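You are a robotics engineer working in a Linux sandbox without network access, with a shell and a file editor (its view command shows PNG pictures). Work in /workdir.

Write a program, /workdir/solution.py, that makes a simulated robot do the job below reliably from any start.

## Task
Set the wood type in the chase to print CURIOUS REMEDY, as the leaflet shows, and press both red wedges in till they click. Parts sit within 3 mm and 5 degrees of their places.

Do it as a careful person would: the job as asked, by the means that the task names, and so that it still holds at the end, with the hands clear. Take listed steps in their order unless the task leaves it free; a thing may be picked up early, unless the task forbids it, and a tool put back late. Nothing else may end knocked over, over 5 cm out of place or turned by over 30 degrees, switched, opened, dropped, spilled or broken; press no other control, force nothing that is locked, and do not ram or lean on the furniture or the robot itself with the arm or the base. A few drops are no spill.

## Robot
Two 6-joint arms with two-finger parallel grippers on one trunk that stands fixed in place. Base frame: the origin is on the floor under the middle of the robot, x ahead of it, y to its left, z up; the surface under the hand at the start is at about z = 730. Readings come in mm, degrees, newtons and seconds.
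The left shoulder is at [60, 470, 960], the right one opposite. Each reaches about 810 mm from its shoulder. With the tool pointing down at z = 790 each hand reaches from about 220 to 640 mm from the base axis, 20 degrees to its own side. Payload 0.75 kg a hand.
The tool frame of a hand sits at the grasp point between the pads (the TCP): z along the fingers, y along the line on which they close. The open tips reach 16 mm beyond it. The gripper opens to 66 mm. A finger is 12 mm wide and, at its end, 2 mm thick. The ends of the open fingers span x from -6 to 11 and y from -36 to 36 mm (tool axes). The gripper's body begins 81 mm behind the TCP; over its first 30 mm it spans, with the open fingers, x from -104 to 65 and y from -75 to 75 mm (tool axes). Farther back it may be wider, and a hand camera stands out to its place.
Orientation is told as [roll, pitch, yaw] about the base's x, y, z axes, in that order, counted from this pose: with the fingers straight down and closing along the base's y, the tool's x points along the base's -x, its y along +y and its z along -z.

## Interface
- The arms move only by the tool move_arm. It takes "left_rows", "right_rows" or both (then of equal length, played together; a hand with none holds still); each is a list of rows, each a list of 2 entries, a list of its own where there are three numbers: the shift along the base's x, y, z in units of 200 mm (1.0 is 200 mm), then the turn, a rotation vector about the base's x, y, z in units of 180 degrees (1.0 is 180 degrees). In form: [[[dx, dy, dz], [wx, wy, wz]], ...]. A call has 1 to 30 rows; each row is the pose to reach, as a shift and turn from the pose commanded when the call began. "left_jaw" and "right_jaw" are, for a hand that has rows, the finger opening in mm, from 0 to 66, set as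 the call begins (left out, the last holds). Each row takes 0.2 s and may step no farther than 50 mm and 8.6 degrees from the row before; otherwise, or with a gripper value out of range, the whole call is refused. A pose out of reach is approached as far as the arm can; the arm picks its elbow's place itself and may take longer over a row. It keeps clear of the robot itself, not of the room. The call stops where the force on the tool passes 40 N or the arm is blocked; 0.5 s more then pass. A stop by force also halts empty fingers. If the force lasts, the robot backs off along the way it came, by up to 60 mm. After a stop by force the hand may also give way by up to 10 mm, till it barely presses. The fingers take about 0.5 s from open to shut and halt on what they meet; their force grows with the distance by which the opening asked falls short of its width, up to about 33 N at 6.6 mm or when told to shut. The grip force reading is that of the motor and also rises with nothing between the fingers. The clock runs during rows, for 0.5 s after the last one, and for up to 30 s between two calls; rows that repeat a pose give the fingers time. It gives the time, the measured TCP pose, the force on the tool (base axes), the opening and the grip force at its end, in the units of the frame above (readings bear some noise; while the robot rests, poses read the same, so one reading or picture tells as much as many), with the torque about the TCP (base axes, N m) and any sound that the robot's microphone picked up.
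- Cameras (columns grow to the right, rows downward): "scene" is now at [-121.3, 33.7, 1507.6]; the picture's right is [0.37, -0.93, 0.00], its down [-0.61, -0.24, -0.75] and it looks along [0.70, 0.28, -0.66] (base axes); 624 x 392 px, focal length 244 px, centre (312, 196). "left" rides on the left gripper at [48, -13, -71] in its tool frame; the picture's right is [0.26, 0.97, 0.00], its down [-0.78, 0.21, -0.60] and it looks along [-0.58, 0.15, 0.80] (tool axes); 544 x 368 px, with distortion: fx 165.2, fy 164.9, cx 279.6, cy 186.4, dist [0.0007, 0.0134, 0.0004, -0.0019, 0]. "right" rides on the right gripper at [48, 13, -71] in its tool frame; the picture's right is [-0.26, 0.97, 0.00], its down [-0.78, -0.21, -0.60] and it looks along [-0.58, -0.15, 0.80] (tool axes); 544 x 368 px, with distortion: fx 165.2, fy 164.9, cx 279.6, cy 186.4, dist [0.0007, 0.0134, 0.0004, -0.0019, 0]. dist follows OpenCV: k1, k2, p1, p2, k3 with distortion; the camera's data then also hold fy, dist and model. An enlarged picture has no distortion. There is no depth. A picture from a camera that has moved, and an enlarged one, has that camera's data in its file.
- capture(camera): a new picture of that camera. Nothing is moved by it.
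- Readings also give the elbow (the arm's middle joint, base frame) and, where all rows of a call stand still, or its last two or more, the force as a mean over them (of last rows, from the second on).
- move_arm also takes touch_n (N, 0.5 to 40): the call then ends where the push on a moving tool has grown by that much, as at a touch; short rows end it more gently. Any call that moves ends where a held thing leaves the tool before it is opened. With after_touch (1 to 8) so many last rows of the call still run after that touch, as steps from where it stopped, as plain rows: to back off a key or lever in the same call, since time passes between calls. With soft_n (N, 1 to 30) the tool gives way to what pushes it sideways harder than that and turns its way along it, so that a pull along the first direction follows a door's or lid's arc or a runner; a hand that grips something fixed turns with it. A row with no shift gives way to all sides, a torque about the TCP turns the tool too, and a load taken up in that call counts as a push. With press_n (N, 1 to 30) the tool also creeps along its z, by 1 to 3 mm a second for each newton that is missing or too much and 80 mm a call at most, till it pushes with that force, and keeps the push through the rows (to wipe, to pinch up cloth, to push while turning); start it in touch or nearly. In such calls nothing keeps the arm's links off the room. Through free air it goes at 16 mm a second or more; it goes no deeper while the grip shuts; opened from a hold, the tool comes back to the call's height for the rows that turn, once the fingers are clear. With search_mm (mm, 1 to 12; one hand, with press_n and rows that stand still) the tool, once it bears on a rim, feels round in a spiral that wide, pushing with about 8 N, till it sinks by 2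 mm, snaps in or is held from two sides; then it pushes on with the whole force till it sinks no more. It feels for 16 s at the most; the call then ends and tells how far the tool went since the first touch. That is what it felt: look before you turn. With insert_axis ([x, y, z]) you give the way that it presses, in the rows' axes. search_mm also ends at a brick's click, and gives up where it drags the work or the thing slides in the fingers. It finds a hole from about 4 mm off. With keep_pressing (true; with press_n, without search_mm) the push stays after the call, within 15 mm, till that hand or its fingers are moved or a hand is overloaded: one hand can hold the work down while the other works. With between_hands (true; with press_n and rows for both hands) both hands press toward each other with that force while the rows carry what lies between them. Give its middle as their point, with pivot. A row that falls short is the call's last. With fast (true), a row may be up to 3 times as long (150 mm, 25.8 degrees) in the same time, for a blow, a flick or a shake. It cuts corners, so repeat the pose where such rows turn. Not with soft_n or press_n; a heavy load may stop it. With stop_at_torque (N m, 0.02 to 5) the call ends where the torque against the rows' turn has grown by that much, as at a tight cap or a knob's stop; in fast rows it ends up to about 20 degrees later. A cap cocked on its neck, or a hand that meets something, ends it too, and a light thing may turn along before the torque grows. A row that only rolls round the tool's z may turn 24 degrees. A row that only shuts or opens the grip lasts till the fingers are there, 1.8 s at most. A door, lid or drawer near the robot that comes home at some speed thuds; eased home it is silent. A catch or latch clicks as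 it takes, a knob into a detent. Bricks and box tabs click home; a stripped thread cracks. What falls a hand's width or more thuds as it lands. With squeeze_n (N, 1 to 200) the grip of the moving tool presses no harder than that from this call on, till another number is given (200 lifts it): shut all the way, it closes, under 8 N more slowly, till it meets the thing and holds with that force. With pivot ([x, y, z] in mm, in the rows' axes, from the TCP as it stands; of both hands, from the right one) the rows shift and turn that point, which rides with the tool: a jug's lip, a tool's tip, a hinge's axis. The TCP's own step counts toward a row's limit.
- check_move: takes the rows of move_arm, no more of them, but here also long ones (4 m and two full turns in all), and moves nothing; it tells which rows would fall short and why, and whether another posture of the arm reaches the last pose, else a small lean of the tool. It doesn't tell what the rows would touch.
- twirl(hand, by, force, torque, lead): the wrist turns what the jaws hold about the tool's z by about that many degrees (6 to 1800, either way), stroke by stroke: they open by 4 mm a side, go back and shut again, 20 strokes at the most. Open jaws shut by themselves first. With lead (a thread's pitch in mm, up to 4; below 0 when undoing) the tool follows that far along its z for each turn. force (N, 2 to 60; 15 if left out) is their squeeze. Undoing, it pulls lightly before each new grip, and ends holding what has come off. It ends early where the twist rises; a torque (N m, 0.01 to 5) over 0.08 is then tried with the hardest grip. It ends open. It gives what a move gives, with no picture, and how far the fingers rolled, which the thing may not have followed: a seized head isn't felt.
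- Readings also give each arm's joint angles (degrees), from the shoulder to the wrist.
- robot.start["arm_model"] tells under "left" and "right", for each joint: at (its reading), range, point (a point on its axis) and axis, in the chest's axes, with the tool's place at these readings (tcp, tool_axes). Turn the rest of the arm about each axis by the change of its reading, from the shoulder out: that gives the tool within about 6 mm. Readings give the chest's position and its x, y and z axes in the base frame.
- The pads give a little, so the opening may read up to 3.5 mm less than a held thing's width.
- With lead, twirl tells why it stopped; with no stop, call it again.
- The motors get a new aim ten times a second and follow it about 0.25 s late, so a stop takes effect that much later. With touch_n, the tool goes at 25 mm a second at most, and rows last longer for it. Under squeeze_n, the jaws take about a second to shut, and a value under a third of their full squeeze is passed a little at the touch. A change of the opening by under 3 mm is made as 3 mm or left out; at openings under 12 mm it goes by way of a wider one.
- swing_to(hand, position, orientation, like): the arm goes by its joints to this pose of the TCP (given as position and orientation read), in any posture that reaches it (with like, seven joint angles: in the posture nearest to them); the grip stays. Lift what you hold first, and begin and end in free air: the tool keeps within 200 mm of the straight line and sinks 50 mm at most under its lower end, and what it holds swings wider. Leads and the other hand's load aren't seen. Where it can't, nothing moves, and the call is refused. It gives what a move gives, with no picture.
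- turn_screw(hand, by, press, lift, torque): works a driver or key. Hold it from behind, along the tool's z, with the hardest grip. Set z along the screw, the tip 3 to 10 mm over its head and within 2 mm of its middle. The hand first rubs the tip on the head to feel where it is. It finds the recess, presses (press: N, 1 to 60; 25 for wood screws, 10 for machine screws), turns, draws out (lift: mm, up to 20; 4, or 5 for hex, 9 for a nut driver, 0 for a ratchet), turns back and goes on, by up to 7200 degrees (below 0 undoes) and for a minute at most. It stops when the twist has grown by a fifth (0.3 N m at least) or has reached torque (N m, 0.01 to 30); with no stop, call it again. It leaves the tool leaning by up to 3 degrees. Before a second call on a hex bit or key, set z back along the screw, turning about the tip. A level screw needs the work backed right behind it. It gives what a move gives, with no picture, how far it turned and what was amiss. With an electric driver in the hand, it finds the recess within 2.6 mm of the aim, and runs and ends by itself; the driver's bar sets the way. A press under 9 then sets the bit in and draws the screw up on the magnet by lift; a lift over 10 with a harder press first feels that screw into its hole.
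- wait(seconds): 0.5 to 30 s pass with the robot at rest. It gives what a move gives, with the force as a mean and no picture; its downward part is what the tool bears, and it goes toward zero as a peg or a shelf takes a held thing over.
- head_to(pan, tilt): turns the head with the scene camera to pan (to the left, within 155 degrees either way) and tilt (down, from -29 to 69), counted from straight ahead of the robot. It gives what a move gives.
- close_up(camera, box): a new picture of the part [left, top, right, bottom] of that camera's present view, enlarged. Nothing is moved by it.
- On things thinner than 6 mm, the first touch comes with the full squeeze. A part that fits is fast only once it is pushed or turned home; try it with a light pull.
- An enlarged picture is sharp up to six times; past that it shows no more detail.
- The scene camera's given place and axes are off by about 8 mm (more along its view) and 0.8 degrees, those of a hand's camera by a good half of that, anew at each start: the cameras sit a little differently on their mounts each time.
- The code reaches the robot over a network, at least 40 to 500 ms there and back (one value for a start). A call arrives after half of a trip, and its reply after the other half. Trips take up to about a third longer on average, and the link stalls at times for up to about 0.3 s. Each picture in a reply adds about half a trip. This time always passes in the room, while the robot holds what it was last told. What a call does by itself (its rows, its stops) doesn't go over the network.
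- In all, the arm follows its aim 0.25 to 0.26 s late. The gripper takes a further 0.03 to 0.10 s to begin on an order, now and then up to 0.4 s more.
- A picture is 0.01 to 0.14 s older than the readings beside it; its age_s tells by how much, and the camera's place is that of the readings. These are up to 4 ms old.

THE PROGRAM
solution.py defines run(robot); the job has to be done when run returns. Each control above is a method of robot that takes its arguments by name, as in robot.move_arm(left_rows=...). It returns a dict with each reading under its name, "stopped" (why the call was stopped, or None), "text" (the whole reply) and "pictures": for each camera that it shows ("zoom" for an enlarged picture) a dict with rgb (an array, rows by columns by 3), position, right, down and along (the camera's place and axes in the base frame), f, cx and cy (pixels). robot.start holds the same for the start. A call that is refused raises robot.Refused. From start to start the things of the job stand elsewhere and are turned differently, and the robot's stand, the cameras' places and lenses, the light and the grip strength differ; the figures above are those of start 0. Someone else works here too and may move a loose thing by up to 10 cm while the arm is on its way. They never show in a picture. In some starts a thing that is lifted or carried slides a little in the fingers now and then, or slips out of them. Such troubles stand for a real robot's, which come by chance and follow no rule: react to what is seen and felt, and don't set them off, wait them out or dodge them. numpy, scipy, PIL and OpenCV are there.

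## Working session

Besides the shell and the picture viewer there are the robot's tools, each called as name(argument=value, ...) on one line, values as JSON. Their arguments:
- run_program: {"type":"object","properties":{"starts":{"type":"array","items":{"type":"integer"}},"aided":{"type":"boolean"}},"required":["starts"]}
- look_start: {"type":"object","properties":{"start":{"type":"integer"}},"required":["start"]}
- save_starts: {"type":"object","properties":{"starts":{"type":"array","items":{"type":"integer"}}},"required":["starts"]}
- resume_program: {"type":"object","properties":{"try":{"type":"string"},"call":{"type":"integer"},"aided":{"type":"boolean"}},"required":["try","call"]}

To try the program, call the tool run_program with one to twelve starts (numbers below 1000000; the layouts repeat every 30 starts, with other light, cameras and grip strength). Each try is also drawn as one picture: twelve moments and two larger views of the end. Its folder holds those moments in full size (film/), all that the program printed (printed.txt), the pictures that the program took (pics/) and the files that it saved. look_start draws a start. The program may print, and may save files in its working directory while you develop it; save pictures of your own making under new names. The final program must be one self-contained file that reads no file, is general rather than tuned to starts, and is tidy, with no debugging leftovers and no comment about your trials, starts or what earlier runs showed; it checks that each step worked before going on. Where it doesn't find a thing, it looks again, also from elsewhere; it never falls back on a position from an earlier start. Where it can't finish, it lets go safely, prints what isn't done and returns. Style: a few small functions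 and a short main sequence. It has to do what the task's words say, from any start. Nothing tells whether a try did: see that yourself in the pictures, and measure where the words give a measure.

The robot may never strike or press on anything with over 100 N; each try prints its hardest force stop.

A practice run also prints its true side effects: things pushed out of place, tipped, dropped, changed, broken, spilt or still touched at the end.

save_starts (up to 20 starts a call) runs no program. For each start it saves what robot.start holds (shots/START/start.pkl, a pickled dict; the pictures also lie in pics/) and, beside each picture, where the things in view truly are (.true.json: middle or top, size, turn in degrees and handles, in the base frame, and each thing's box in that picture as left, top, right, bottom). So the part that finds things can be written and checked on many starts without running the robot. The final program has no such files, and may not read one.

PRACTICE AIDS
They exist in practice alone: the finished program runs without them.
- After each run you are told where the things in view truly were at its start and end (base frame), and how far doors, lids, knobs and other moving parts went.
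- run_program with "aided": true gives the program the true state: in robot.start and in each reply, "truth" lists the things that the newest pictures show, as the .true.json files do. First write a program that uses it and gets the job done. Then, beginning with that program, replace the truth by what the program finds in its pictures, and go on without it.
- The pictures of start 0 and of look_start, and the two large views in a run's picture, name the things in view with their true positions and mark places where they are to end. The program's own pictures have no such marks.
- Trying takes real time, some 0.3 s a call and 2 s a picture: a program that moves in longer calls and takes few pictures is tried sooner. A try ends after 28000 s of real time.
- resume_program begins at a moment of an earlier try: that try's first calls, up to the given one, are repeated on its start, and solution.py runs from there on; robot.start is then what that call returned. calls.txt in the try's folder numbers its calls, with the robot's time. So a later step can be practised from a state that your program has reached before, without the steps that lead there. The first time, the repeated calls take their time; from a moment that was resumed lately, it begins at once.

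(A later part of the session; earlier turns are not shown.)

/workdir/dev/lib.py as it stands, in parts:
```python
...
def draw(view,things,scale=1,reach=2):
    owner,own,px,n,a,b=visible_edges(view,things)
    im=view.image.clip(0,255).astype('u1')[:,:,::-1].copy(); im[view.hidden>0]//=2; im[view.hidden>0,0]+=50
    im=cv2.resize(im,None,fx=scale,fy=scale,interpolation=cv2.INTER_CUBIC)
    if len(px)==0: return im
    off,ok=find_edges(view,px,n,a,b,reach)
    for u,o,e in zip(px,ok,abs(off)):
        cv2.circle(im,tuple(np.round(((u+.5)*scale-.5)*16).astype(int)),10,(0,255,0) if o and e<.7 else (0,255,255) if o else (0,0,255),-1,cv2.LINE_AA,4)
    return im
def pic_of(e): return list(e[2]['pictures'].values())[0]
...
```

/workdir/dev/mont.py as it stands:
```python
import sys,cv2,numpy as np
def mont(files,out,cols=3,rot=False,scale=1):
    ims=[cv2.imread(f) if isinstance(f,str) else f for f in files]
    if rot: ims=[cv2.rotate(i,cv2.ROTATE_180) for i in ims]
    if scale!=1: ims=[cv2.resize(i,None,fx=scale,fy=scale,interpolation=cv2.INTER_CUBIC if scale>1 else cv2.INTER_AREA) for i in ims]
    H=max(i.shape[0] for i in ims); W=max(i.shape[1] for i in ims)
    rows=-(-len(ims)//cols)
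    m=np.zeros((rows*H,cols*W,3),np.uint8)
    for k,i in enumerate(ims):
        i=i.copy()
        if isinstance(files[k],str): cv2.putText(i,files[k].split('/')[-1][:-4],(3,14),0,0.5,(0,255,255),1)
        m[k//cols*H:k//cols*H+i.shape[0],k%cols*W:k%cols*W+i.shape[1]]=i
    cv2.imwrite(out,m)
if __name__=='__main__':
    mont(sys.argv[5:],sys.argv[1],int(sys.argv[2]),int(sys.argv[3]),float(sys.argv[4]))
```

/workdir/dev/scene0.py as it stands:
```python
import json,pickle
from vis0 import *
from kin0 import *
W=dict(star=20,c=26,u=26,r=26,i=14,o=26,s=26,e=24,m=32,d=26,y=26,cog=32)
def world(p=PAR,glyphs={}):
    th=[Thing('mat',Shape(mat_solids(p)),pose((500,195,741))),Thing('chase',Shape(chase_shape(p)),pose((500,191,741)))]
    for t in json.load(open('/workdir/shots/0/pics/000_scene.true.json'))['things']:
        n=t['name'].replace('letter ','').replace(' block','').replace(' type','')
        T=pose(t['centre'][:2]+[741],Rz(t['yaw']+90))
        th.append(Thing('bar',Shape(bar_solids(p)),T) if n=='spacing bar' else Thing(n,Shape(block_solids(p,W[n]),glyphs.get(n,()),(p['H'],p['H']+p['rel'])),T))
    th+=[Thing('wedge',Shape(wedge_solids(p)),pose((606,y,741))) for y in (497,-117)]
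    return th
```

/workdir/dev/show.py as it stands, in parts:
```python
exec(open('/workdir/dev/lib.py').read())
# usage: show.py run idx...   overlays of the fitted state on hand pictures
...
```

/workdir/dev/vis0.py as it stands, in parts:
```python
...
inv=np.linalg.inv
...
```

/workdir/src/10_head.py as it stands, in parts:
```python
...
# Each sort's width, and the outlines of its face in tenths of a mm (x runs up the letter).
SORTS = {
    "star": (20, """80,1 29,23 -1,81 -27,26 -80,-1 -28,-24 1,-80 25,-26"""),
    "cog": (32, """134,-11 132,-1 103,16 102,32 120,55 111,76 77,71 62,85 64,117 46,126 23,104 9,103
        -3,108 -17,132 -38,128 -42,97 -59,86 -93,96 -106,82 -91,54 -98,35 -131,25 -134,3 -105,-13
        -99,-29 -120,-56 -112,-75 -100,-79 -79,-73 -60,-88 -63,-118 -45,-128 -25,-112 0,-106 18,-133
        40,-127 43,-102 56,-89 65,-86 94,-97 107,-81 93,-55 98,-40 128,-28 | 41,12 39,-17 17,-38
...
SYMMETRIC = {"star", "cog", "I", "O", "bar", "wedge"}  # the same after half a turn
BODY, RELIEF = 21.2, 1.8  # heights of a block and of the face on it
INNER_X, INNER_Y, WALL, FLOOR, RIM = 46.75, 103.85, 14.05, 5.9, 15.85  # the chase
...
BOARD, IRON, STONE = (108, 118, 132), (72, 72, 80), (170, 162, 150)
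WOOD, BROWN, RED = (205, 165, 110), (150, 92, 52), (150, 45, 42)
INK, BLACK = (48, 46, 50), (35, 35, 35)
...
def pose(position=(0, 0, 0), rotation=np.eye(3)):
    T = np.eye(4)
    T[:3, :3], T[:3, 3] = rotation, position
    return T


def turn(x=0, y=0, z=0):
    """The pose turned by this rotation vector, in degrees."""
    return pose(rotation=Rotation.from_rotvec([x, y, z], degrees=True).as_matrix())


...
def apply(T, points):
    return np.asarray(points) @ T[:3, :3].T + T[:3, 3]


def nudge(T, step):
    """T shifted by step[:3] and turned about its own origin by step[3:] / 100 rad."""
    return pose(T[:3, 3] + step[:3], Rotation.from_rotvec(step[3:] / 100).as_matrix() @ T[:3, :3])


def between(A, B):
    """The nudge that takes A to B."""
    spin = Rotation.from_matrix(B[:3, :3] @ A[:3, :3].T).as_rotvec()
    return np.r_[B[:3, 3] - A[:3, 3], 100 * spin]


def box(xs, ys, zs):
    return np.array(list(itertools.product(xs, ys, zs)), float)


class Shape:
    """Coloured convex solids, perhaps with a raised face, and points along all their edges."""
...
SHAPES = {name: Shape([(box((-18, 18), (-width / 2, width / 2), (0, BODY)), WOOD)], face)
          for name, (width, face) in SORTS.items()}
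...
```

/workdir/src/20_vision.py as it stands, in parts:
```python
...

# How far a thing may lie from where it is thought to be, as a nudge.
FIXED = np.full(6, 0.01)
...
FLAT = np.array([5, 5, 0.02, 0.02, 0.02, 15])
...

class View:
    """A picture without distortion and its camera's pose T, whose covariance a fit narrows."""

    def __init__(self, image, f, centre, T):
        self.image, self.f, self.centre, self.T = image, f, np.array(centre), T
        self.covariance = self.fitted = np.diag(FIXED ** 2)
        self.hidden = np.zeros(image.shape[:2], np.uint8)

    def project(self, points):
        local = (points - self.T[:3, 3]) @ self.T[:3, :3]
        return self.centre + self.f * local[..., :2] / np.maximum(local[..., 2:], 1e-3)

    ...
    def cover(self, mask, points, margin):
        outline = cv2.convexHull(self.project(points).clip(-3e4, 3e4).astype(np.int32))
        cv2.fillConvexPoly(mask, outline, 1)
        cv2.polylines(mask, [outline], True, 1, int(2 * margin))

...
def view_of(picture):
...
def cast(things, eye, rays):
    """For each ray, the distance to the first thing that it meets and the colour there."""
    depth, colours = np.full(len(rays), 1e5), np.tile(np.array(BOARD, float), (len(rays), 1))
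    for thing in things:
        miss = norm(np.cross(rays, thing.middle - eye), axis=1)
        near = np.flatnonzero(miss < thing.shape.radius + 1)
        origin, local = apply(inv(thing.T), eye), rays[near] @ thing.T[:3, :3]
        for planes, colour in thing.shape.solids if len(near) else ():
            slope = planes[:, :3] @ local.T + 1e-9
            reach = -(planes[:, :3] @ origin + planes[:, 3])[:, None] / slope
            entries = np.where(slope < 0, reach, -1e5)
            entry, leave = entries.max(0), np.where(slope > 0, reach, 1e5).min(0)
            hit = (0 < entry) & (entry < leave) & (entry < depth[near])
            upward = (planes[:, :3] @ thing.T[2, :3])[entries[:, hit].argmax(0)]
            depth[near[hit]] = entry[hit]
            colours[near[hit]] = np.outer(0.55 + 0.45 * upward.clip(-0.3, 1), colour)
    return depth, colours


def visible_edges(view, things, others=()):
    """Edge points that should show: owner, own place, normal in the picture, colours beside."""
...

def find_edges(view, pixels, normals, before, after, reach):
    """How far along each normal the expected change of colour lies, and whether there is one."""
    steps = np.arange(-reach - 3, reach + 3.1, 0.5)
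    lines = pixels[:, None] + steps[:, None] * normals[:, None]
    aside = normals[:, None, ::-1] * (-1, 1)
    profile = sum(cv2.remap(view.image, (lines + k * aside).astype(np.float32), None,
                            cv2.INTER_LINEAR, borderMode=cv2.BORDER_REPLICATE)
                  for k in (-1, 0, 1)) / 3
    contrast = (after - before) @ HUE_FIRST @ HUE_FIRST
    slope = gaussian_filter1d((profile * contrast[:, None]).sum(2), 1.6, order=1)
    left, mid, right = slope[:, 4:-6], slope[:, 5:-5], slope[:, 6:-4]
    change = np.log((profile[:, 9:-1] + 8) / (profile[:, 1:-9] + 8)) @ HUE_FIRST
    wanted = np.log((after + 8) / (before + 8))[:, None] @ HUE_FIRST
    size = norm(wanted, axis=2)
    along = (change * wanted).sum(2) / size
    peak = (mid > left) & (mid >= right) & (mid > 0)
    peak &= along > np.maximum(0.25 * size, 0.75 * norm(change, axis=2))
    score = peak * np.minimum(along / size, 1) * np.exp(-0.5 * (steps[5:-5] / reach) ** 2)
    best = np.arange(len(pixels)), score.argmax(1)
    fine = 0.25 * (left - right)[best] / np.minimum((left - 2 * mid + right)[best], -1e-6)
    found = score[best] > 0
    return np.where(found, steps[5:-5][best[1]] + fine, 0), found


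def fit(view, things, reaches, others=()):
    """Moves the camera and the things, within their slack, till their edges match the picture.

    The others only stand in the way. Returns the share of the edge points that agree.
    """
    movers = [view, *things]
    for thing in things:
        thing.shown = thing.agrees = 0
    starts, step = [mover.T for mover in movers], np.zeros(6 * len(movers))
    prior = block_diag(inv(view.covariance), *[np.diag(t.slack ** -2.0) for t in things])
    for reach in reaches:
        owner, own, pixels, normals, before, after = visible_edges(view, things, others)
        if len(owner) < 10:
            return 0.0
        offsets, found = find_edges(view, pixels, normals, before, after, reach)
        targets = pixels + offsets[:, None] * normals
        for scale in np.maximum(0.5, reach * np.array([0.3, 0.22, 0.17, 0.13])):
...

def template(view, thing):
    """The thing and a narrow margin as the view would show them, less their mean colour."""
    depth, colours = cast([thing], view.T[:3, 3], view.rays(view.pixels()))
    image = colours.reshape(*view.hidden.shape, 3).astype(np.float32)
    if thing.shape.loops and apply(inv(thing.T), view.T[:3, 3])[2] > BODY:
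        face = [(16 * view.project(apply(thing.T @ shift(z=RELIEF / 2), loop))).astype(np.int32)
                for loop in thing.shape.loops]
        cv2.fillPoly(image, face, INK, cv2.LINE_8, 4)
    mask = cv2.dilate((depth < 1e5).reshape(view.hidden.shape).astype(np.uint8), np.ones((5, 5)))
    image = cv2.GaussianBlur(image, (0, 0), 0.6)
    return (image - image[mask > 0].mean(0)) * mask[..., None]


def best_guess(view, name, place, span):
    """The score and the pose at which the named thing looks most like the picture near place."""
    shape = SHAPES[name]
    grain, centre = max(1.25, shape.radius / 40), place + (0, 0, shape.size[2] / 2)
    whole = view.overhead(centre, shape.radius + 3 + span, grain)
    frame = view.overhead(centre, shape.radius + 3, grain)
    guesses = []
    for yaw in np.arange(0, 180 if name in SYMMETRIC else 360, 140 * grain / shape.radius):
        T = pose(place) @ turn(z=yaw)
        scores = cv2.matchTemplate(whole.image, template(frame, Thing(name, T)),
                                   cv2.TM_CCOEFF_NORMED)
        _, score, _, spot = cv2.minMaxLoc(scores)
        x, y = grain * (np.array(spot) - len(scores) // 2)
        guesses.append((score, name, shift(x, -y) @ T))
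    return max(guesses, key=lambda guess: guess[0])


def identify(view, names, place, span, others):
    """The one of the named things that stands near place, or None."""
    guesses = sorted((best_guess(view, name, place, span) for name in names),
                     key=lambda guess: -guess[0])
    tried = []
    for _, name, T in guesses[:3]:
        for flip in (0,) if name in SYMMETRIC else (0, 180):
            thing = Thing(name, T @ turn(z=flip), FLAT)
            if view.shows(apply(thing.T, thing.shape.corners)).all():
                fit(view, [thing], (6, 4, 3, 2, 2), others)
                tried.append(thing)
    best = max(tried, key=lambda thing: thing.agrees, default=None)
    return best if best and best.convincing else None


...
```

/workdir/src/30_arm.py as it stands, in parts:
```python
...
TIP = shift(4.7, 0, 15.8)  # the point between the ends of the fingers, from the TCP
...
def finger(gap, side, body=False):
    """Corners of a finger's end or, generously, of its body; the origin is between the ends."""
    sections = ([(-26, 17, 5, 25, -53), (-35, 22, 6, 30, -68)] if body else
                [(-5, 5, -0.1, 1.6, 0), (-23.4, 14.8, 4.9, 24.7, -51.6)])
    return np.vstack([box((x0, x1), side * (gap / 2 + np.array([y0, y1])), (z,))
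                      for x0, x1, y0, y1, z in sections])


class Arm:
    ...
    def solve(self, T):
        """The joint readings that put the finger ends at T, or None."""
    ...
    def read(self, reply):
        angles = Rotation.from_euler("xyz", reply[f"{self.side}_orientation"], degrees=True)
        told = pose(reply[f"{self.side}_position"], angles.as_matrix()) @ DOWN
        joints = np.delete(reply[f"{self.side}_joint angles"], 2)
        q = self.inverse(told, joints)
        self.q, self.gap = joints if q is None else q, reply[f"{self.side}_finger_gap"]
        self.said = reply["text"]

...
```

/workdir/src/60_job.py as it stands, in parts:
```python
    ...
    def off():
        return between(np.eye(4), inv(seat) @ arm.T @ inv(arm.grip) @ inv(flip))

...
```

View /tmp/m.png

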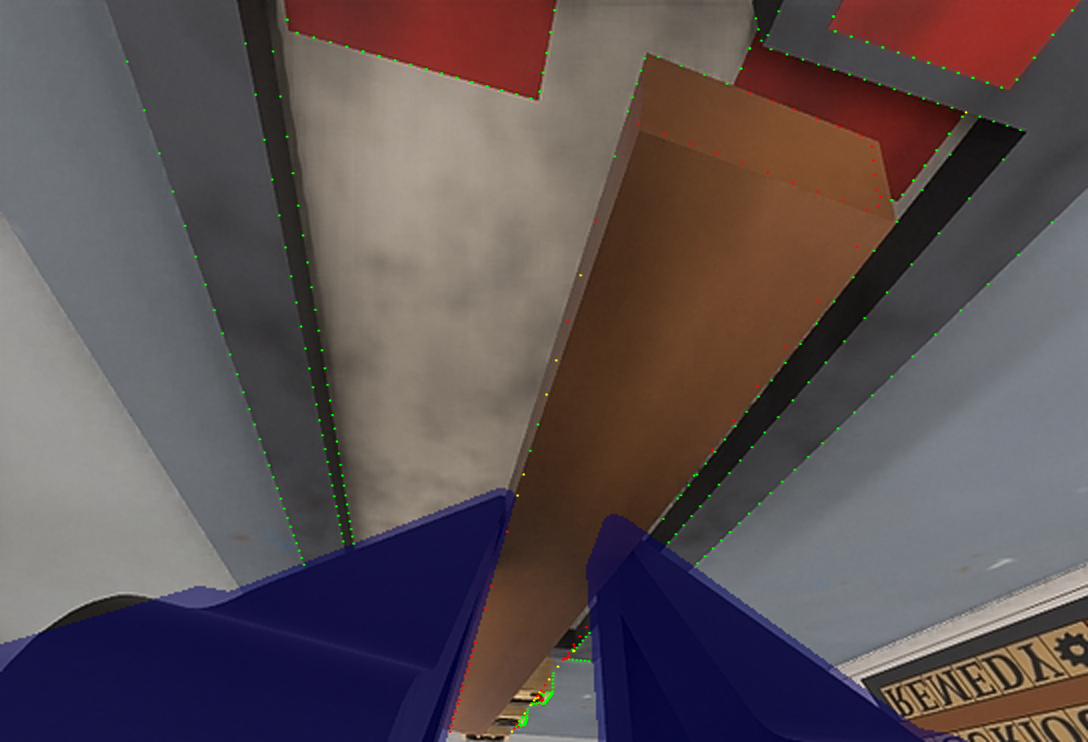

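```bash
cd /workdir; python3 - <<'E'
import re
s=open('src/20_vision.py').read()
a=s.index('# How far a thing may lie'); b=s.index('class View:')
s=s[:a]+'''def slack(*sigmas):
    """The covariance of a nudge: how far a thing may lie from where it is thought to be."""
    return np.diag(np.square(sigmas, dtype=float))


FIXED = slack(0.01, 0.01, 0.01, 0.01, 0.01, 0.01)
KNOWN = slack(0.7, 0.7, 0.02, 0.02, 0.02, 2)
ROUGH = slack(2, 2, 0.02, 0.02, 0.02, 4)
VAGUE = slack(4, 4, 0.02, 0.02, 0.02, 12)
HUE_FIRST = np.eye(3) - 0.6 / 3  # plays down brightness, which shadows change


class Thing:
    """A shape at a pose. A fit tells how many edge points show and what share of them agrees."""

    def __init__(self, name, T, slack=KNOWN, shape=None):
        self.name, self.T, self.slack, self.shape = name, T, slack, shape or SHAPES[name]
        self.shown = self.agrees = 0

    @property
    def middle(self):
        return apply(self.T, (0, 0, self.shape.size[2] / 2))

    @property
    def convincing(self):
        return self.shown > 20 and self.agrees > (0.66 if self.shape.loops else 0.5)


'''+s[b:]
s=s.replace("self.covariance = self.fitted = np.diag(FIXED ** 2)","self.slack = self.fitted = FIXED").replace("whose covariance a fit narrows","whose slack a fit narrows")
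a=s.index('def find_edges'); b=s.index('def template')
s=s[:a]+'''def find_edges(view, pixels, normals, before, after, reach):
    """Places along each normal, and how much each looks like the expected change of colour."""
    steps = np.arange(-reach - 3, reach + 3.1, 0.5)
    lines = pixels[:, None] + steps[:, None] * normals[:, None]
    aside = normals[:, None, ::-1] * (-1, 1)
    profile = sum(cv2.remap(view.image, (lines + k * aside).astype(np.float32), None,
                            cv2.INTER_LINEAR, borderMode=cv2.BORDER_REPLICATE)
                  for k in (-1, 0, 1)) / 3
    contrast = (after - before) @ HUE_FIRST @ HUE_FIRST
    slope = gaussian_filter1d(np.einsum("nmc,nc->nm", profile, contrast), 1.6, order=1)
    left, mid, right = slope[:, 4:-6], slope[:, 5:-5], slope[:, 6:-4]
    rows, columns = peaks = np.nonzero((mid > left) & (mid >= right) & (mid > 0))
    change = np.log((profile[rows, columns + 9] + 8) / (profile[rows, columns + 1] + 8)) @ HUE_FIRST
    wanted = (np.log((after + 8) / (before + 8)) @ HUE_FIRST)[rows]
    size = norm(wanted, axis=1)
    along = (change * wanted).sum(1) / size
    alike = along > np.maximum(0.25 * size, 0.7 * norm(change, axis=1))
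    places, scores = np.zeros(mid.shape), np.zeros(mid.shape)
    places[peaks] = steps[columns + 5] + (left - right)[peaks] / (left - 2 * mid + right)[peaks] / 4
    scores[peaks] = alike * np.minimum(along / size, 1)
    return places, scores


def linearise(view, things, owner, own, normals):
    """Pixels and depths of edge points, and how a nudge of camera or things moves them across."""
    frames = np.array([thing.T for thing in things])[owner]
    levers = np.einsum("nij,nj->ni", frames[:, :3, :3], own)
    sights = levers + frames[:, :3, 3] - view.T[:3, 3]
    local = sights @ view.T[:3, :3]
    pull = np.c_[normals, -(normals * local[:, :2]).sum(1) / local[:, 2]]
    pull = view.f / local[:, 2:] * pull @ view.T[:3, :3].T
    slopes = np.zeros((len(owner), 1 + len(things), 6))
    slopes[:, 0] = -np.c_[pull, np.cross(sights, pull) / 100]
    slopes[np.arange(len(owner)), owner + 1] = np.c_[pull, np.cross(levers, pull) / 100]
    return view.project(sights + view.T[:3, 3]), local[:, 2], slopes.reshape(len(owner), -1)


def fit(view, things, others=(), tries=1):
    """Moves the camera and the things, within their slack, till their edges match the picture.

    The others only stand in the way. While the match is poor, it tries again from other poses.
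    Returns the share of the edge points that agree.
    """
    movers = [view, *things]
    starts, covariance = [m.T for m in movers], block_diag(*[m.slack for m in movers])
    prior, results = inv(covariance), []

    def place(step):
        for mover, start, part in zip(movers, starts, step.reshape(-1, 6)):
            mover.T = nudge(start, part)

    def descend(step, bolds):
        place(step)
        for bold in bolds:
            owner, own, pixels, normals, before, after = visible_edges(view, things, others)
            if len(owner) < 10:
                return 0, 0 * step, prior, np.zeros((2, len(things)))
            slopes = linearise(view, things, owner, own, normals)[2]
            reach = np.hypot(2, bold * np.sqrt((slopes @ covariance * slopes).sum(1))).clip(0, 60)
            places, scores = find_edges(view, pixels, normals, before, after, int(reach.max()) + 1)
            for narrow in (0.45, 0.35, 0.27, 0.2):
                now, depth, slopes = linearise(view, things, owner, own, normals)
                misses = places - ((now - pixels) * normals).sum(1)[:, None]
                scale = np.maximum(0.5, narrow * reach)
                odds = scores / (1 + (misses / scale[:, None]) ** 2 / 2) ** 2
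                best = np.arange(len(owner)), odds.argmax(1)
                weighted = slopes.T * (odds[best] ** 2 / (odds.sum(1) + 1e-3) / (8 * scale ** 2))
                normal = weighted @ slopes + prior
                step = step + np.linalg.solve(normal, weighted @ misses[best] - prior @ step)
                place(step)
        agree = (scores[best] > 0) & (abs(misses[best]) < np.maximum(0.7, 0.3 * view.f / depth))
        outline = np.ptp(after / before, axis=1) > 0.001  # not just a change of shade
        counts = [np.bincount(owner[c], minlength=len(things)) for c in (outline, outline & agree)]
        return agree[outline].mean() if outline.any() else 0, step, normal, np.array(counts)

    draws = np.random.default_rng(0).multivariate_normal(np.zeros(len(prior)), covariance, tries)
    draws[0] = draws[:, 6 + 6 * (view.slack is FIXED):] = 0
    for draw in draws:
        results.append(descend(draw, (2, 1.3, 0.8, 0.45, 0.2, 0.08, 0)))
        if results[-1][0] > 0.7:
            break
    share, step, normal, counts = max(results, key=lambda result: result[0])
    place(step)
    view.fitted = inv(normal)[:6, :6]
    for thing, shown, agreeing in zip(things, *counts):
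        thing.shown, thing.agrees = shown, agreeing / max(shown, 1)
    return share


'''+s[b:]
s=s.replace("thing = Thing(name, T @ turn(z=flip), FLAT)","thing = Thing(name, T @ turn(z=flip), VAGUE / 4)").replace("fit(view, [thing], (6, 4, 3, 2, 2), others)","fit(view, [thing], others)")
open('src/20_vision.py','w').write(s)
s=open('dev/lib.py').read()
s=s.replace("off,ok=find_edges(view,px,n,a,b,reach)","pl,sc=find_edges(view,px,n,a,b,reach); k=np.arange(len(px)),(sc/(1+pl**2)).argmax(1); off,ok=pl[k],sc[k]>0")
open('dev/lib.py','w').write(s)
E
cat > dev/evalfit.py <<'E'
exec(open('/workdir/dev/lib.py').read())
import scene0
L=pickle.load(open('/workdir/runs/006_start0/log.pkl','rb')); p,th,VT=pickle.load(open('/workdir/dev/bundle.pkl','rb'))
from collections import defaultdict
def hand_view(i):
    v=view_of(pic_of(L[i])); v.T=VT[i][0]
    if L[i][1]['camera']!='scene':
        m=inv(TIP)@pose((53,-15 if i<70 else 9,-73 if i<70 else -66),np.array([[.26*(1 if i<70 else -1),.97,0],[-.78,.21*(1 if i<70 else -1),-.6],[-.58,.15*(1 if i<70 else -1),.8]]).T)
        for s,body in itertools.product((-1,1),(False,True)): v.cover(v.hidden,apply(v.T@inv(m),finger(66,s,body)),8)
    return v
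IDX=[i for i in VT if L[i][0]=='close_up' and i not in(5,80,81)]
def scene(): return [Thing(t.name.upper() if len(t.name)==1 else t.name,t.T) for t in th[1:]]
if __name__=='__main__':
  for hue in (.6,):
    rng=np.random.default_rng(0)
    HUE_FIRST=np.eye(3)-hue/3; A=defaultdict(list); D=defaultdict(list); conv=[]; tt=[]
    for i in IDX:
        v=hand_view(i); head=L[i][1]['camera']=='scene'
        things=scene(); T0=[t.T for t in things]
        fit(v,things)
        for t,T in zip(things,T0):
            k=('h ' if head else '')+('block' if t.shape.loops else t.name)
            if t.shown>40: A[k].append(t.agrees); D[k].append(norm(between(T,t.T)[:2]))
        if not head:
            for k in range(3):
                v.T=nudge(VT[i][0],rng.normal(size=6)*3); v.slack=slack(*[3]*6)
                for t,T in zip(things,T0): t.T=T
                t0=time.time(); sh=fit(v,things); tt.append(time.time()-t0); conv.append((norm(between(v.T,VT[i][0])),sh))
    conv=np.array(conv); ok=conv[:,0]<2.5
    print(hue,' '.join('%s %.2f/%.2f/%.2f;'%(k,np.min(A[k]),np.median(A[k]),np.median(D[k])) for k in sorted(A)),ok.mean(),np.mean(tt))
    print(np.sort(conv[ok,1])[:10],conv[~ok])
E
python3 dev/evalfit.py
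```

```text
0.6 bar 0.93/0.97/0.26; block 0.51/0.80/0.08; chase 0.20/0.76/0.08; h bar 0.83/0.92/0.37; h block 0.79/0.91/0.43; h chase 0.38/0.75/0.45; h wedge 0.77/0.87/0.48; wedge 0.73/0.92/0.10; 0.6781609195402298 0.1447815346991879
[0.18 0.18 0.28 0.28 0.34 0.38 0.38 0.39 0.39 0.48] [[ 3.2   0.78]
 [ 4.47  0.77]
 [ 4.39  0.14]
 [ 2.73  0.79]
 [ 3.91  0.82]
 [ 3.23  0.78]
 [ 9.18  0.09]
 [ 3.15  0.78]
 [ 4.4   0.88]
 [ 3.51  0.85]
 [ 3.88  0.83]
 [ 4.47  0.93]
 [ 7.39  0.27]
 [ 4.41  0.91]
 [ 3.39  0.85]
 [ 5.81  0.15]
 [ 4.57  0.16]
 [10.87  0.06]
 [ 3.73  0.71]
 [ 8.08  0.11]
 [ 3.42  0.62]
 [10.01  0.2 ]
 [ 5.52  0.26]
 [ 2.9   0.38]
 [12.5   0.03]
 [ 3.25  0.34]
 [ 2.57  0.26]
 [ 5.54  0.16]]
```

```bash
cd /workdir; cat > /tmp/t.py <<'E'
__name__='x'
exec(open('/workdir/dev/evalfit.py').read())
rng=np.random.default_rng(0); ims=[]; res=[]
for i in IDX:
    if L[i][1]['camera']=='scene': continue
    v=hand_view(i); things=scene(); T0=[t.T for t in things]; s0=fit(v,things); out=[]
    im=draw(v,things)
    for k in range(5):
        v.T=nudge(VT[i][0],rng.normal(size=6)*3); v.slack=slack(*[3]*6)
        for t,T in zip(things,T0): t.T=T
        out.append(fit(v,things))
    print(i,round(v.f),round(s0,2),np.array(out),round(v.T[2,3])); cv2.putText(im,str(i),(3,14),0,.5,(0,255,255),1); res.append((np.mean(out),i,im))
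res.sort(key=lambda r:r[0]); mont([r[2] for r in res[:4]],'/tmp/m.png',2)
E
python3 /tmp/t.py
```

```text
11 497 0.76 [0.77 0.78 0.77 0.18 0.78] 886
14 495 0.79 [0.79 0.77 0.79 0.78 0.77] 886
17 495 0.86 [0.87 0.85 0.86 0.87 0.86] 886
20 497 0.82 [0.82 0.82 0.83 0.81 0.82] 886
23 497 0.79 [0.81 0.77 0.14 0.78 0.83] 877
26 497 0.77 [0.78 0.78 0.85 0.82 0.85] 878
29 498 0.86 [0.86 0.88 0.44 0.88 0.86] 890
32 495 0.87 [0.26 0.18 0.22 0.21 0.17] 883
35 498 0.85 [0.83 0.83 0.9  0.87 0.88] 887
38 333 0.77 [0.77 0.78 0.77 0.77 0.76] 893
41 236 0.88 [0.19 0.87 0.87 0.87 0.87] 904
44 332 0.51 [0.54 0.17 0.5  0.5  0.51] 894
47 300 0.84 [0.83 0.83 0.83 0.84 0.84] 960
50 333 0.75 [0.77 0.77 0.75 0.76 0.77] 879
53 333 0.71 [0.72 0.13 0.72 0.72 0.71] 886
56 333 0.79 [0.79 0.79 0.79 0.79 0.78] 851
59 251 0.73 [0.73 0.73 0.73 0.73 0.73] 876
62 333 0.82 [0.83 0.82 0.83 0.83 0.81] 874
65 501 0.74 [0.81 0.81 0.79 0.81 0.82] 891
66 497 0.83 [0.84 0.84 0.83 0.81 0.82] 890
69 494 0.75 [0.76 0.77 0.77 0.76 0.77] 871
73 496 0.76 [0.77 0.75 0.14 0.72 0.75] 869
76 498 0.82 [0.76 0.76 0.87 0.79 0.84] 869
79 495 0.86 [0.78 0.9  0.73 0.89 0.79] 864
86 450 0.48 [0.48 0.48 0.47 0.47 0.48] 865
89 450 0.38 [0.39 0.32 0.38 0.38 0.38] 864
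92 450 0.34 [0.34 0.34 0.34 0.34 0.33] 864
95 450 0.28 [0.26 0.26 0.27 0.27 0.28] 865
98 450 0.18 [0.15 0.15 0.14 0.16 0.15] 865
```

View /tmp/m.png

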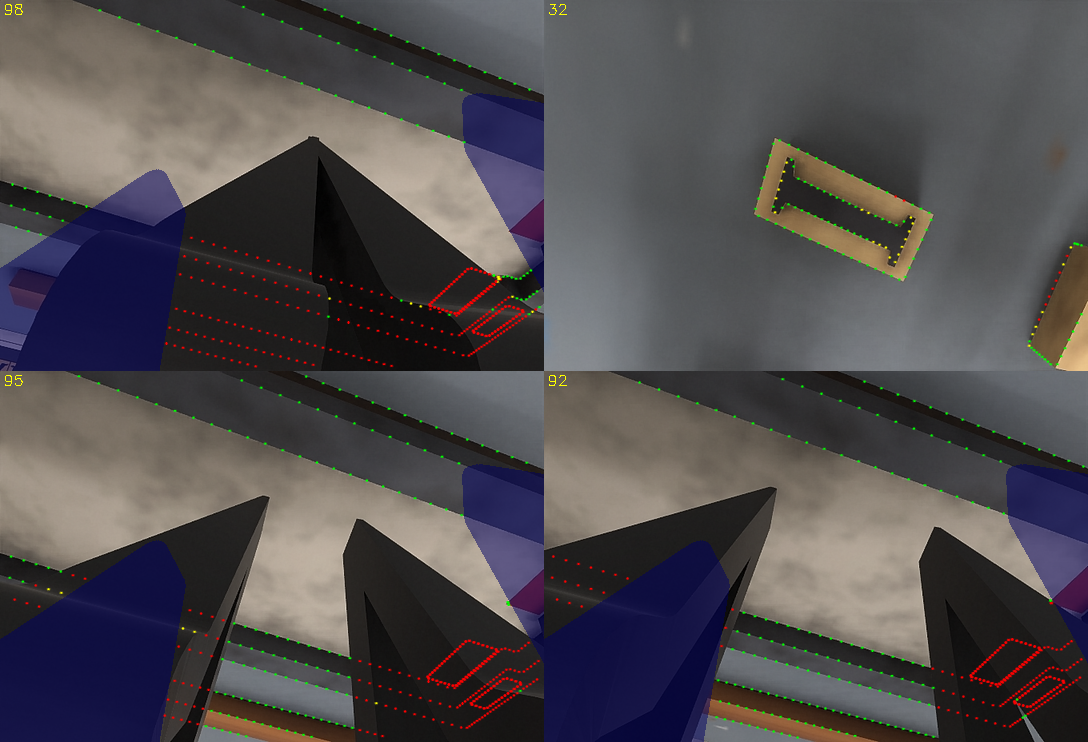

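```bash
cd /workdir; cat > /tmp/t.py <<'E'
__name__='x'
exec(open('/workdir/dev/evalfit.py').read())
def trial(body,relief,dl=0,dw=0):
    global BODY,RELIEF
    BODY,RELIEF=body,relief
    for name,(width,face) in SORTS.items(): SHAPES[name]=Shape([(box((-18-dl,18+dl),(-width/2-dw,width/2+dw),(0,BODY)),WOOD)],face)
    R=defaultdict(list); ag=[]
    for i in IDX:
        if L[i][1]['camera']=='scene' or i>80: continue
        v=hand_view(i); things=scene(); v.slack=slack(*[.7]*6); fit(v,things)
        owner,own,px,n,a,b=visible_edges(v,things); pl,sc=find_edges(v,px,n,a,b,3); k=np.arange(len(px)),(sc/(1+pl**2)).argmax(1); off,ok=pl[k],sc[k]>0
        depth=linearise(v,things,owner,own,n)[1]
        for j in range(len(px)):
            t=things[owner[j]]
            if not t.shape.loops or depth[j]>170: continue
            inked=(a[j]==INK).all(); mid=v.project(apply(t.T,(0,0,BODY/2))); out=np.sign((px[j]-mid)@n[j]) if not inked else 1
            shade=np.ptp(a[j]/b[j])<.001
            kind='shade' if shade else ('ink top' if own[j,2]>BODY+.01 else 'ink foot') if inked else 'bottom' if own[j,2]<.01 else 'top' if own[j,2]>BODY-.01 else 'vertical'
            R[kind].append(off[j]*out*depth[j]/v.f if ok[j] else np.nan)
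        ag+=[t.agrees for t in things if t.shape.loops and t.shown>80]
    print(body,relief,dl,dw,'%.3f'%np.mean(ag),' '.join('%s n%d f%.2f m%.2f a%.2f;'%(k,len(r),np.isfinite(r).mean(),np.nanmedian(r),np.nanmedian(np.abs(r))) for k,r in sorted(R.items())))
for args in [(21.2,1.8),(21.6,1.4),(22,1),(21.6,1.8),(22,1.4),(20.8,2.2),(21.2,1.4)]: trial(*args)
E
python3 /tmp/t.py
```

```text
21.2 1.8 0 0 0.801 bottom n635 f0.63 m-0.33 a0.33; ink foot n823 f0.99 m0.05 a0.09; ink top n944 f0.99 m0.11 a0.12; shade n417 f0.97 m0.01 a0.02; top n877 f0.88 m-0.00 a0.02; vertical n335 f0.85 m-0.02 a0.03;
21.6 1.4 0 0 0.747 bottom n636 f0.63 m-0.50 a0.50; ink foot n825 f0.99 m0.05 a0.09; ink top n947 f1.00 m0.20 a0.21; shade n424 f0.96 m0.01 a0.02; top n870 f0.88 m-0.01 a0.02; vertical n336 f0.83 m-0.03 a0.03;
22 1 0 0 0.685 bottom n637 f0.63 m-0.64 a0.64; ink foot n813 f0.99 m0.04 a0.09; ink top n962 f1.00 m0.26 a0.27; shade n405 f0.95 m-0.00 a0.02; top n871 f0.88 m-0.02 a0.02; vertical n371 f0.82 m-0.04 a0.04;
21.6 1.8 0 0 0.777 bottom n636 f0.62 m-0.50 a0.50; ink foot n825 f0.99 m0.05 a0.09; ink top n946 f0.99 m0.10 a0.11; shade n422 f0.96 m0.01 a0.02; top n872 f0.88 m-0.01 a0.02; vertical n336 f0.84 m-0.03 a0.04;
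22 1.4 0 0 0.737 bottom n637 f0.62 m-0.64 a0.64; ink foot n813 f0.99 m0.05 a0.10; ink top n960 f1.00 m0.17 a0.18; shade n405 f0.95 m0.00 a0.02; top n871 f0.88 m-0.02 a0.03; vertical n372 f0.82 m-0.04 a0.05;
20.8 2.2 0 0 0.813 bottom n632 f0.63 m-0.17 a0.17; ink foot n820 f0.99 m0.03 a0.09; ink top n939 f0.99 m0.03 a0.08; shade n417 f0.96 m0.01 a0.02; top n875 f0.88 m0.02 a0.02; vertical n335 f0.86 m-0.00 a0.03;
21.2 1.4 0 0 0.765 bottom n635 f0.63 m-0.34 a0.34; ink foot n823 f0.99 m0.04 a0.09; ink top n945 f1.00 m0.21 a0.22; shade n422 f0.96 m0.01 a0.02; top n872 f0.88 m0.00 a0.02; vertical n334 f0.85 m-0.02 a0.03;
```

```bash
cd /workdir; sed -i 's/^for args in .*/for args in [(20.5,2.5),(20.4,2.4),(20.2,2.6),(20,3),(20,2.5)]: trial(*args)/' /tmp/t.py; python3 /tmp/t.py
cat > /tmp/t2.py <<'E'
__name__='x'
exec(open('/workdir/dev/evalfit.py').read())
BODY,RELIEF=20.5,2.5
for name,(width,face) in SORTS.items(): SHAPES[name]=Shape([(box((-18,18),(-width/2,width/2),(0,BODY)),WOOD)],face)
ims=[]
for i in (11,23,65,73):
    v=hand_view(i); things=scene(); v.slack=slack(*[.7]*6); fit(v,things); ims.append(draw(v,things))
mont(ims,'/tmp/m.png',2)
E
python3 /tmp/t2.py
```

```text
20.5 2.5 0 0 0.792 bottom n630 f0.64 m-0.06 a0.07; ink foot n831 f0.98 m0.02 a0.08; ink top n926 f0.99 m-0.01 a0.09; shade n415 f0.96 m0.00 a0.02; top n878 f0.88 m0.03 a0.03; vertical n338 f0.85 m0.00 a0.03;
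20.4 2.4 0 0 0.802 bottom n630 f0.64 m-0.03 a0.06; ink foot n831 f0.98 m0.02 a0.08; ink top n924 f0.99 m0.01 a0.09; shade n416 f0.96 m0.00 a0.02; top n877 f0.88 m0.03 a0.03; vertical n337 f0.86 m0.00 a0.02;
20.2 2.6 0 0 0.777 bottom n630 f0.64 m0.01 a0.04; ink foot n831 f0.98 m0.01 a0.08; ink top n925 f0.99 m-0.01 a0.09; shade n415 f0.96 m-0.01 a0.02; top n878 f0.88 m0.05 a0.05; vertical n339 f0.85 m0.01 a0.03;
20 3 0 0 0.703 bottom n631 f0.64 m0.06 a0.07; ink foot n830 f0.98 m-0.01 a0.09; ink top n923 f0.98 m-0.05 a0.12; shade n415 f0.97 m-0.02 a0.02; top n878 f0.88 m0.06 a0.06; vertical n340 f0.85 m0.01 a0.03;
20 2.5 0 0 0.774 bottom n630 f0.63 m0.05 a0.07; ink foot n830 f0.98 m0.00 a0.08; ink top n923 f0.99 m0.00 a0.09; shade n416 f0.96 m-0.02 a0.03; top n878 f0.88 m0.05 a0.05; vertical n338 f0.86 m0.00 a0.03;
```

View /tmp/m.png

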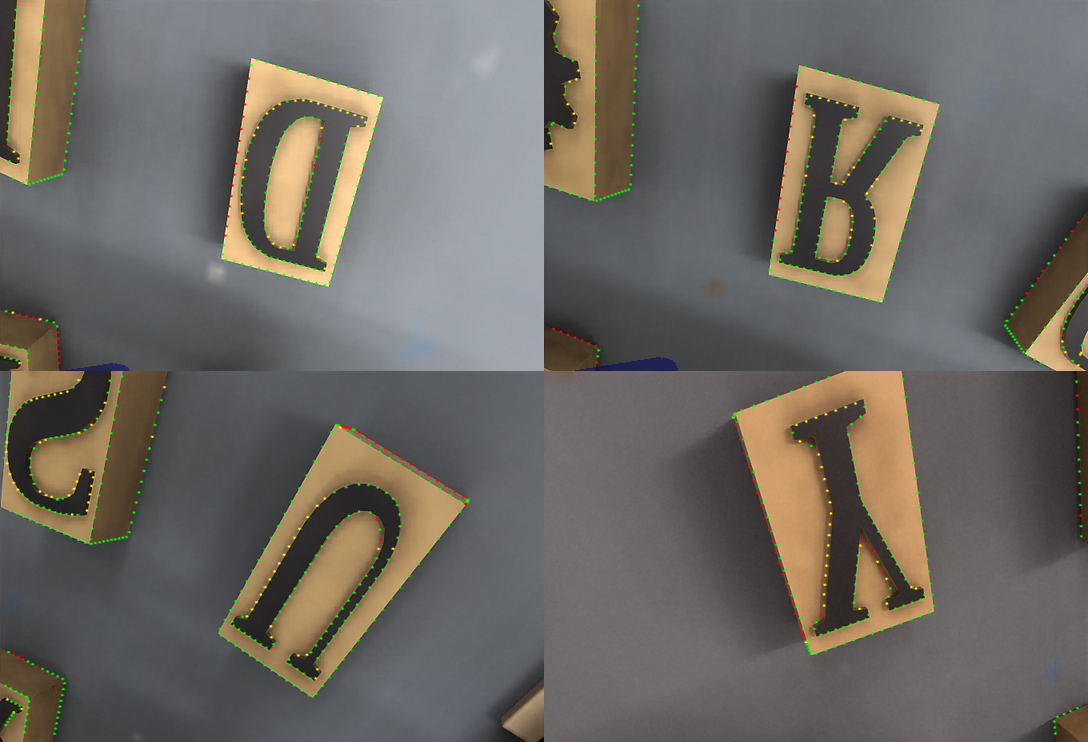

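```bash
cd /workdir; python3 - <<'E'
s=open('src/10_head.py').read()
s=s.replace("BODY, RELIEF = 21.2, 1.8","BODY, RELIEF = 20.3, 2.5")
open('src/10_head.py','w').write(s)
s=open('src/20_vision.py').read()
old=s[s.index("            upward = (planes"):s.index("    return depth, colours")]
new='''            faces = entries[:, hit].argmax(0)
            light = 0.55 + 0.45 * (planes[faces, :3] @ thing.T[2, :3]).clip(-0.3, 1)
            grazed = (slope[faces, hit] > -0.2) & (light < 0.8)  # such a side looks grey
            depth[near[hit]] = entry[hit]
            colours[near[hit]] = light[:, None] * np.where(grazed[:, None], BOARD, colour)
'''
s=s.replace(old,new)
open('src/20_vision.py','w').write(s)
E
cat > dev/retrace.py <<'E'
__name__='x'
exec(open('/workdir/dev/evalfit.py').read())
import textwrap,re
for it in range(3):
    rows=defaultdict(list); ag=[]
    for i in IDX:
        if L[i][1]['camera']=='scene' or i>80: continue
        v=hand_view(i); things=scene(); v.slack=slack(*[.7]*6)
        keep={n:SHAPES[n] for n in SORTS}
        for t in things:
            if t.shape.loops: t.shape=Shape([(box((-18,18),(-SORTS[t.name][0]/2,SORTS[t.name][0]/2),(0,BODY)),WOOD)])
        fit(v,things)
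        for t in things: t.shape=SHAPES[t.name]
        owner,own,px,n,a,b=visible_edges(v,things); pl,sc=find_edges(v,px,n,a,b,4); k=np.arange(len(px)),(sc/(1+pl**2)).argmax(1); off,ok=pl[k],sc[k]>0
        _,depth,sl=linearise(v,things,owner,own,n); sl=sl.reshape(len(px),-1,6)[np.arange(len(px)),owner+1,:3]
        for j in np.flatnonzero(ok&(a==INK).all(1)&(depth<200)):
            t=things[owner[j]]; rows[t.name].append((own[j,:2],(sl[j]@t.T[:3,:3])[:2],off[j]))
    for name,r in rows.items():
        loops=SHAPES[name].loops; V=np.vstack(loops)[:,:2]; nxt=np.concatenate([o+np.roll(np.arange(len(l)),-1) for l,o in zip(loops,np.cumsum([0]+[len(l) for l in loops]))])
        A=np.zeros((len(r),len(V),2)); y=np.array([x[2] for x in r])
        for m,(p,g,o) in enumerate(r):
            d=V[nxt]-V; u=(((p-V)*d).sum(1)/(d*d).sum(1)).clip(0,1); e=norm(V+u[:,None]*d-p,axis=1).argmin()
            A[m,e]=(1-u[e])*g; A[m,nxt[e]]+=u[e]*g
        A=A.reshape(len(r),-1); D=np.kron(np.eye(len(V))-np.eye(len(V))[nxt],np.eye(2)); w=np.ones(len(y))
        for _ in range(4):
            x=np.linalg.solve((A.T*w)@A+D.T@D*6+np.eye(2*len(V))*.2,(A.T*w)@y); w=1/(1+((y-A@x)/.6)**2)
        V=V+x.reshape(-1,2)
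        if it==2: print(name,len(r),np.median(abs(y)).round(2),np.median(abs(y-A@x)).round(2),V.min(0),V.max(0))
        parts=np.split(V,np.cumsum([len(l) for l in loops])[:-1])
        face=' | '.join(' '.join('%d,%d'%tuple(np.round(10*p)) for p in l) for l in parts)
        SORTS[name]=(SORTS[name][0],face); w_=SORTS[name][0]
        SHAPES[name]=Shape([(box((-18,18),(-w_/2,w_/2),(0,BODY)),WOOD)],face)
out='SORTS = {\n'
for n,(w,f) in SORTS.items(): out+=textwrap.fill('"%s": (%d, """%s"""),'%(n,w,' '.join(f.split())),100,initial_indent='    ',subsequent_indent='        ',break_on_hyphens=False)+'\n'
s=open('/workdir/src/10_head.py').read(); s=s[:s.index('SORTS = {')]+out+s[s.index('}\nSYMMETRIC'):]
open('/workdir/src/10_head.py','w').write(s)
E
cp src/10_head.py /tmp/10_head.bak; python3 dev/retrace.py; sed -i 's/if L\[i\]\[0\]==.close_up. and i not in(5,80,81)/if L[i][0]=="close_up" and i not in(5,80,81) and i<85/' dev/evalfit.py; python3 dev/evalfit.py
```

```text
R 225 0.14 0.12 [-14.53 -11.01] [14.39 11.  ]
E 255 0.17 0.18 [-14.46 -10.03] [14.49  9.99]
D 125 0.15 0.13 [-14.43 -11.  ] [14.52 11.04]
U 308 0.25 0.24 [-14.42 -10.94] [14.41 10.99]
cog 235 0.27 0.25 [-13.51 -13.42] [13.66 13.28]
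O 106 0.26 0.2 [-14.59 -11.03] [14.63 10.89]
I 55 0.16 0.04 [-14.48  -5.03] [14.49  5.06]
star 32 0.11 0.1 [-8.23 -8.25] [8.25 8.32]
C 170 0.17 0.16 [-14.49 -10.81] [14.08 10.9 ]
S 161 0.36 0.3 [-14.28 -10.94] [14.42 11.  ]
M 134 0.11 0.08 [-14.58 -13.71] [14.12 14.11]
Y 92 0.18 0.09 [-14.5  -11.07] [14.37 11.  ]
0.6 bar 0.93/0.97/0.26; block 0.46/0.85/0.36; chase 0.53/0.78/0.08; h bar 0.83/0.92/0.44; h block 0.75/0.91/0.23; h chase 0.41/0.77/0.57; h wedge 0.73/0.77/0.55; wedge 0.73/0.92/0.11; 0.7222222222222222 0.14070061180326673
[0.62 0.62 0.71 0.71 0.72 0.72 0.73 0.75 0.76 0.76] [[ 3.32  0.87]
 [ 4.45  0.17]
 [ 2.64  0.87]
 [ 3.73  0.84]
 [ 9.02  0.1 ]
 [ 4.69  0.86]
 [ 3.96  0.85]
 [ 3.73  0.88]
 [ 3.98  0.94]
 [ 7.48  0.27]
 [ 3.84  0.93]
 [ 3.31  0.88]
 [ 5.07  0.17]
 [ 4.8   0.16]
 [12.01  0.07]
 [ 4.04  0.14]
 [ 3.86  0.79]
 [ 8.36  0.15]
 [ 8.09  0.2 ]
 [ 4.99  0.27]]
```

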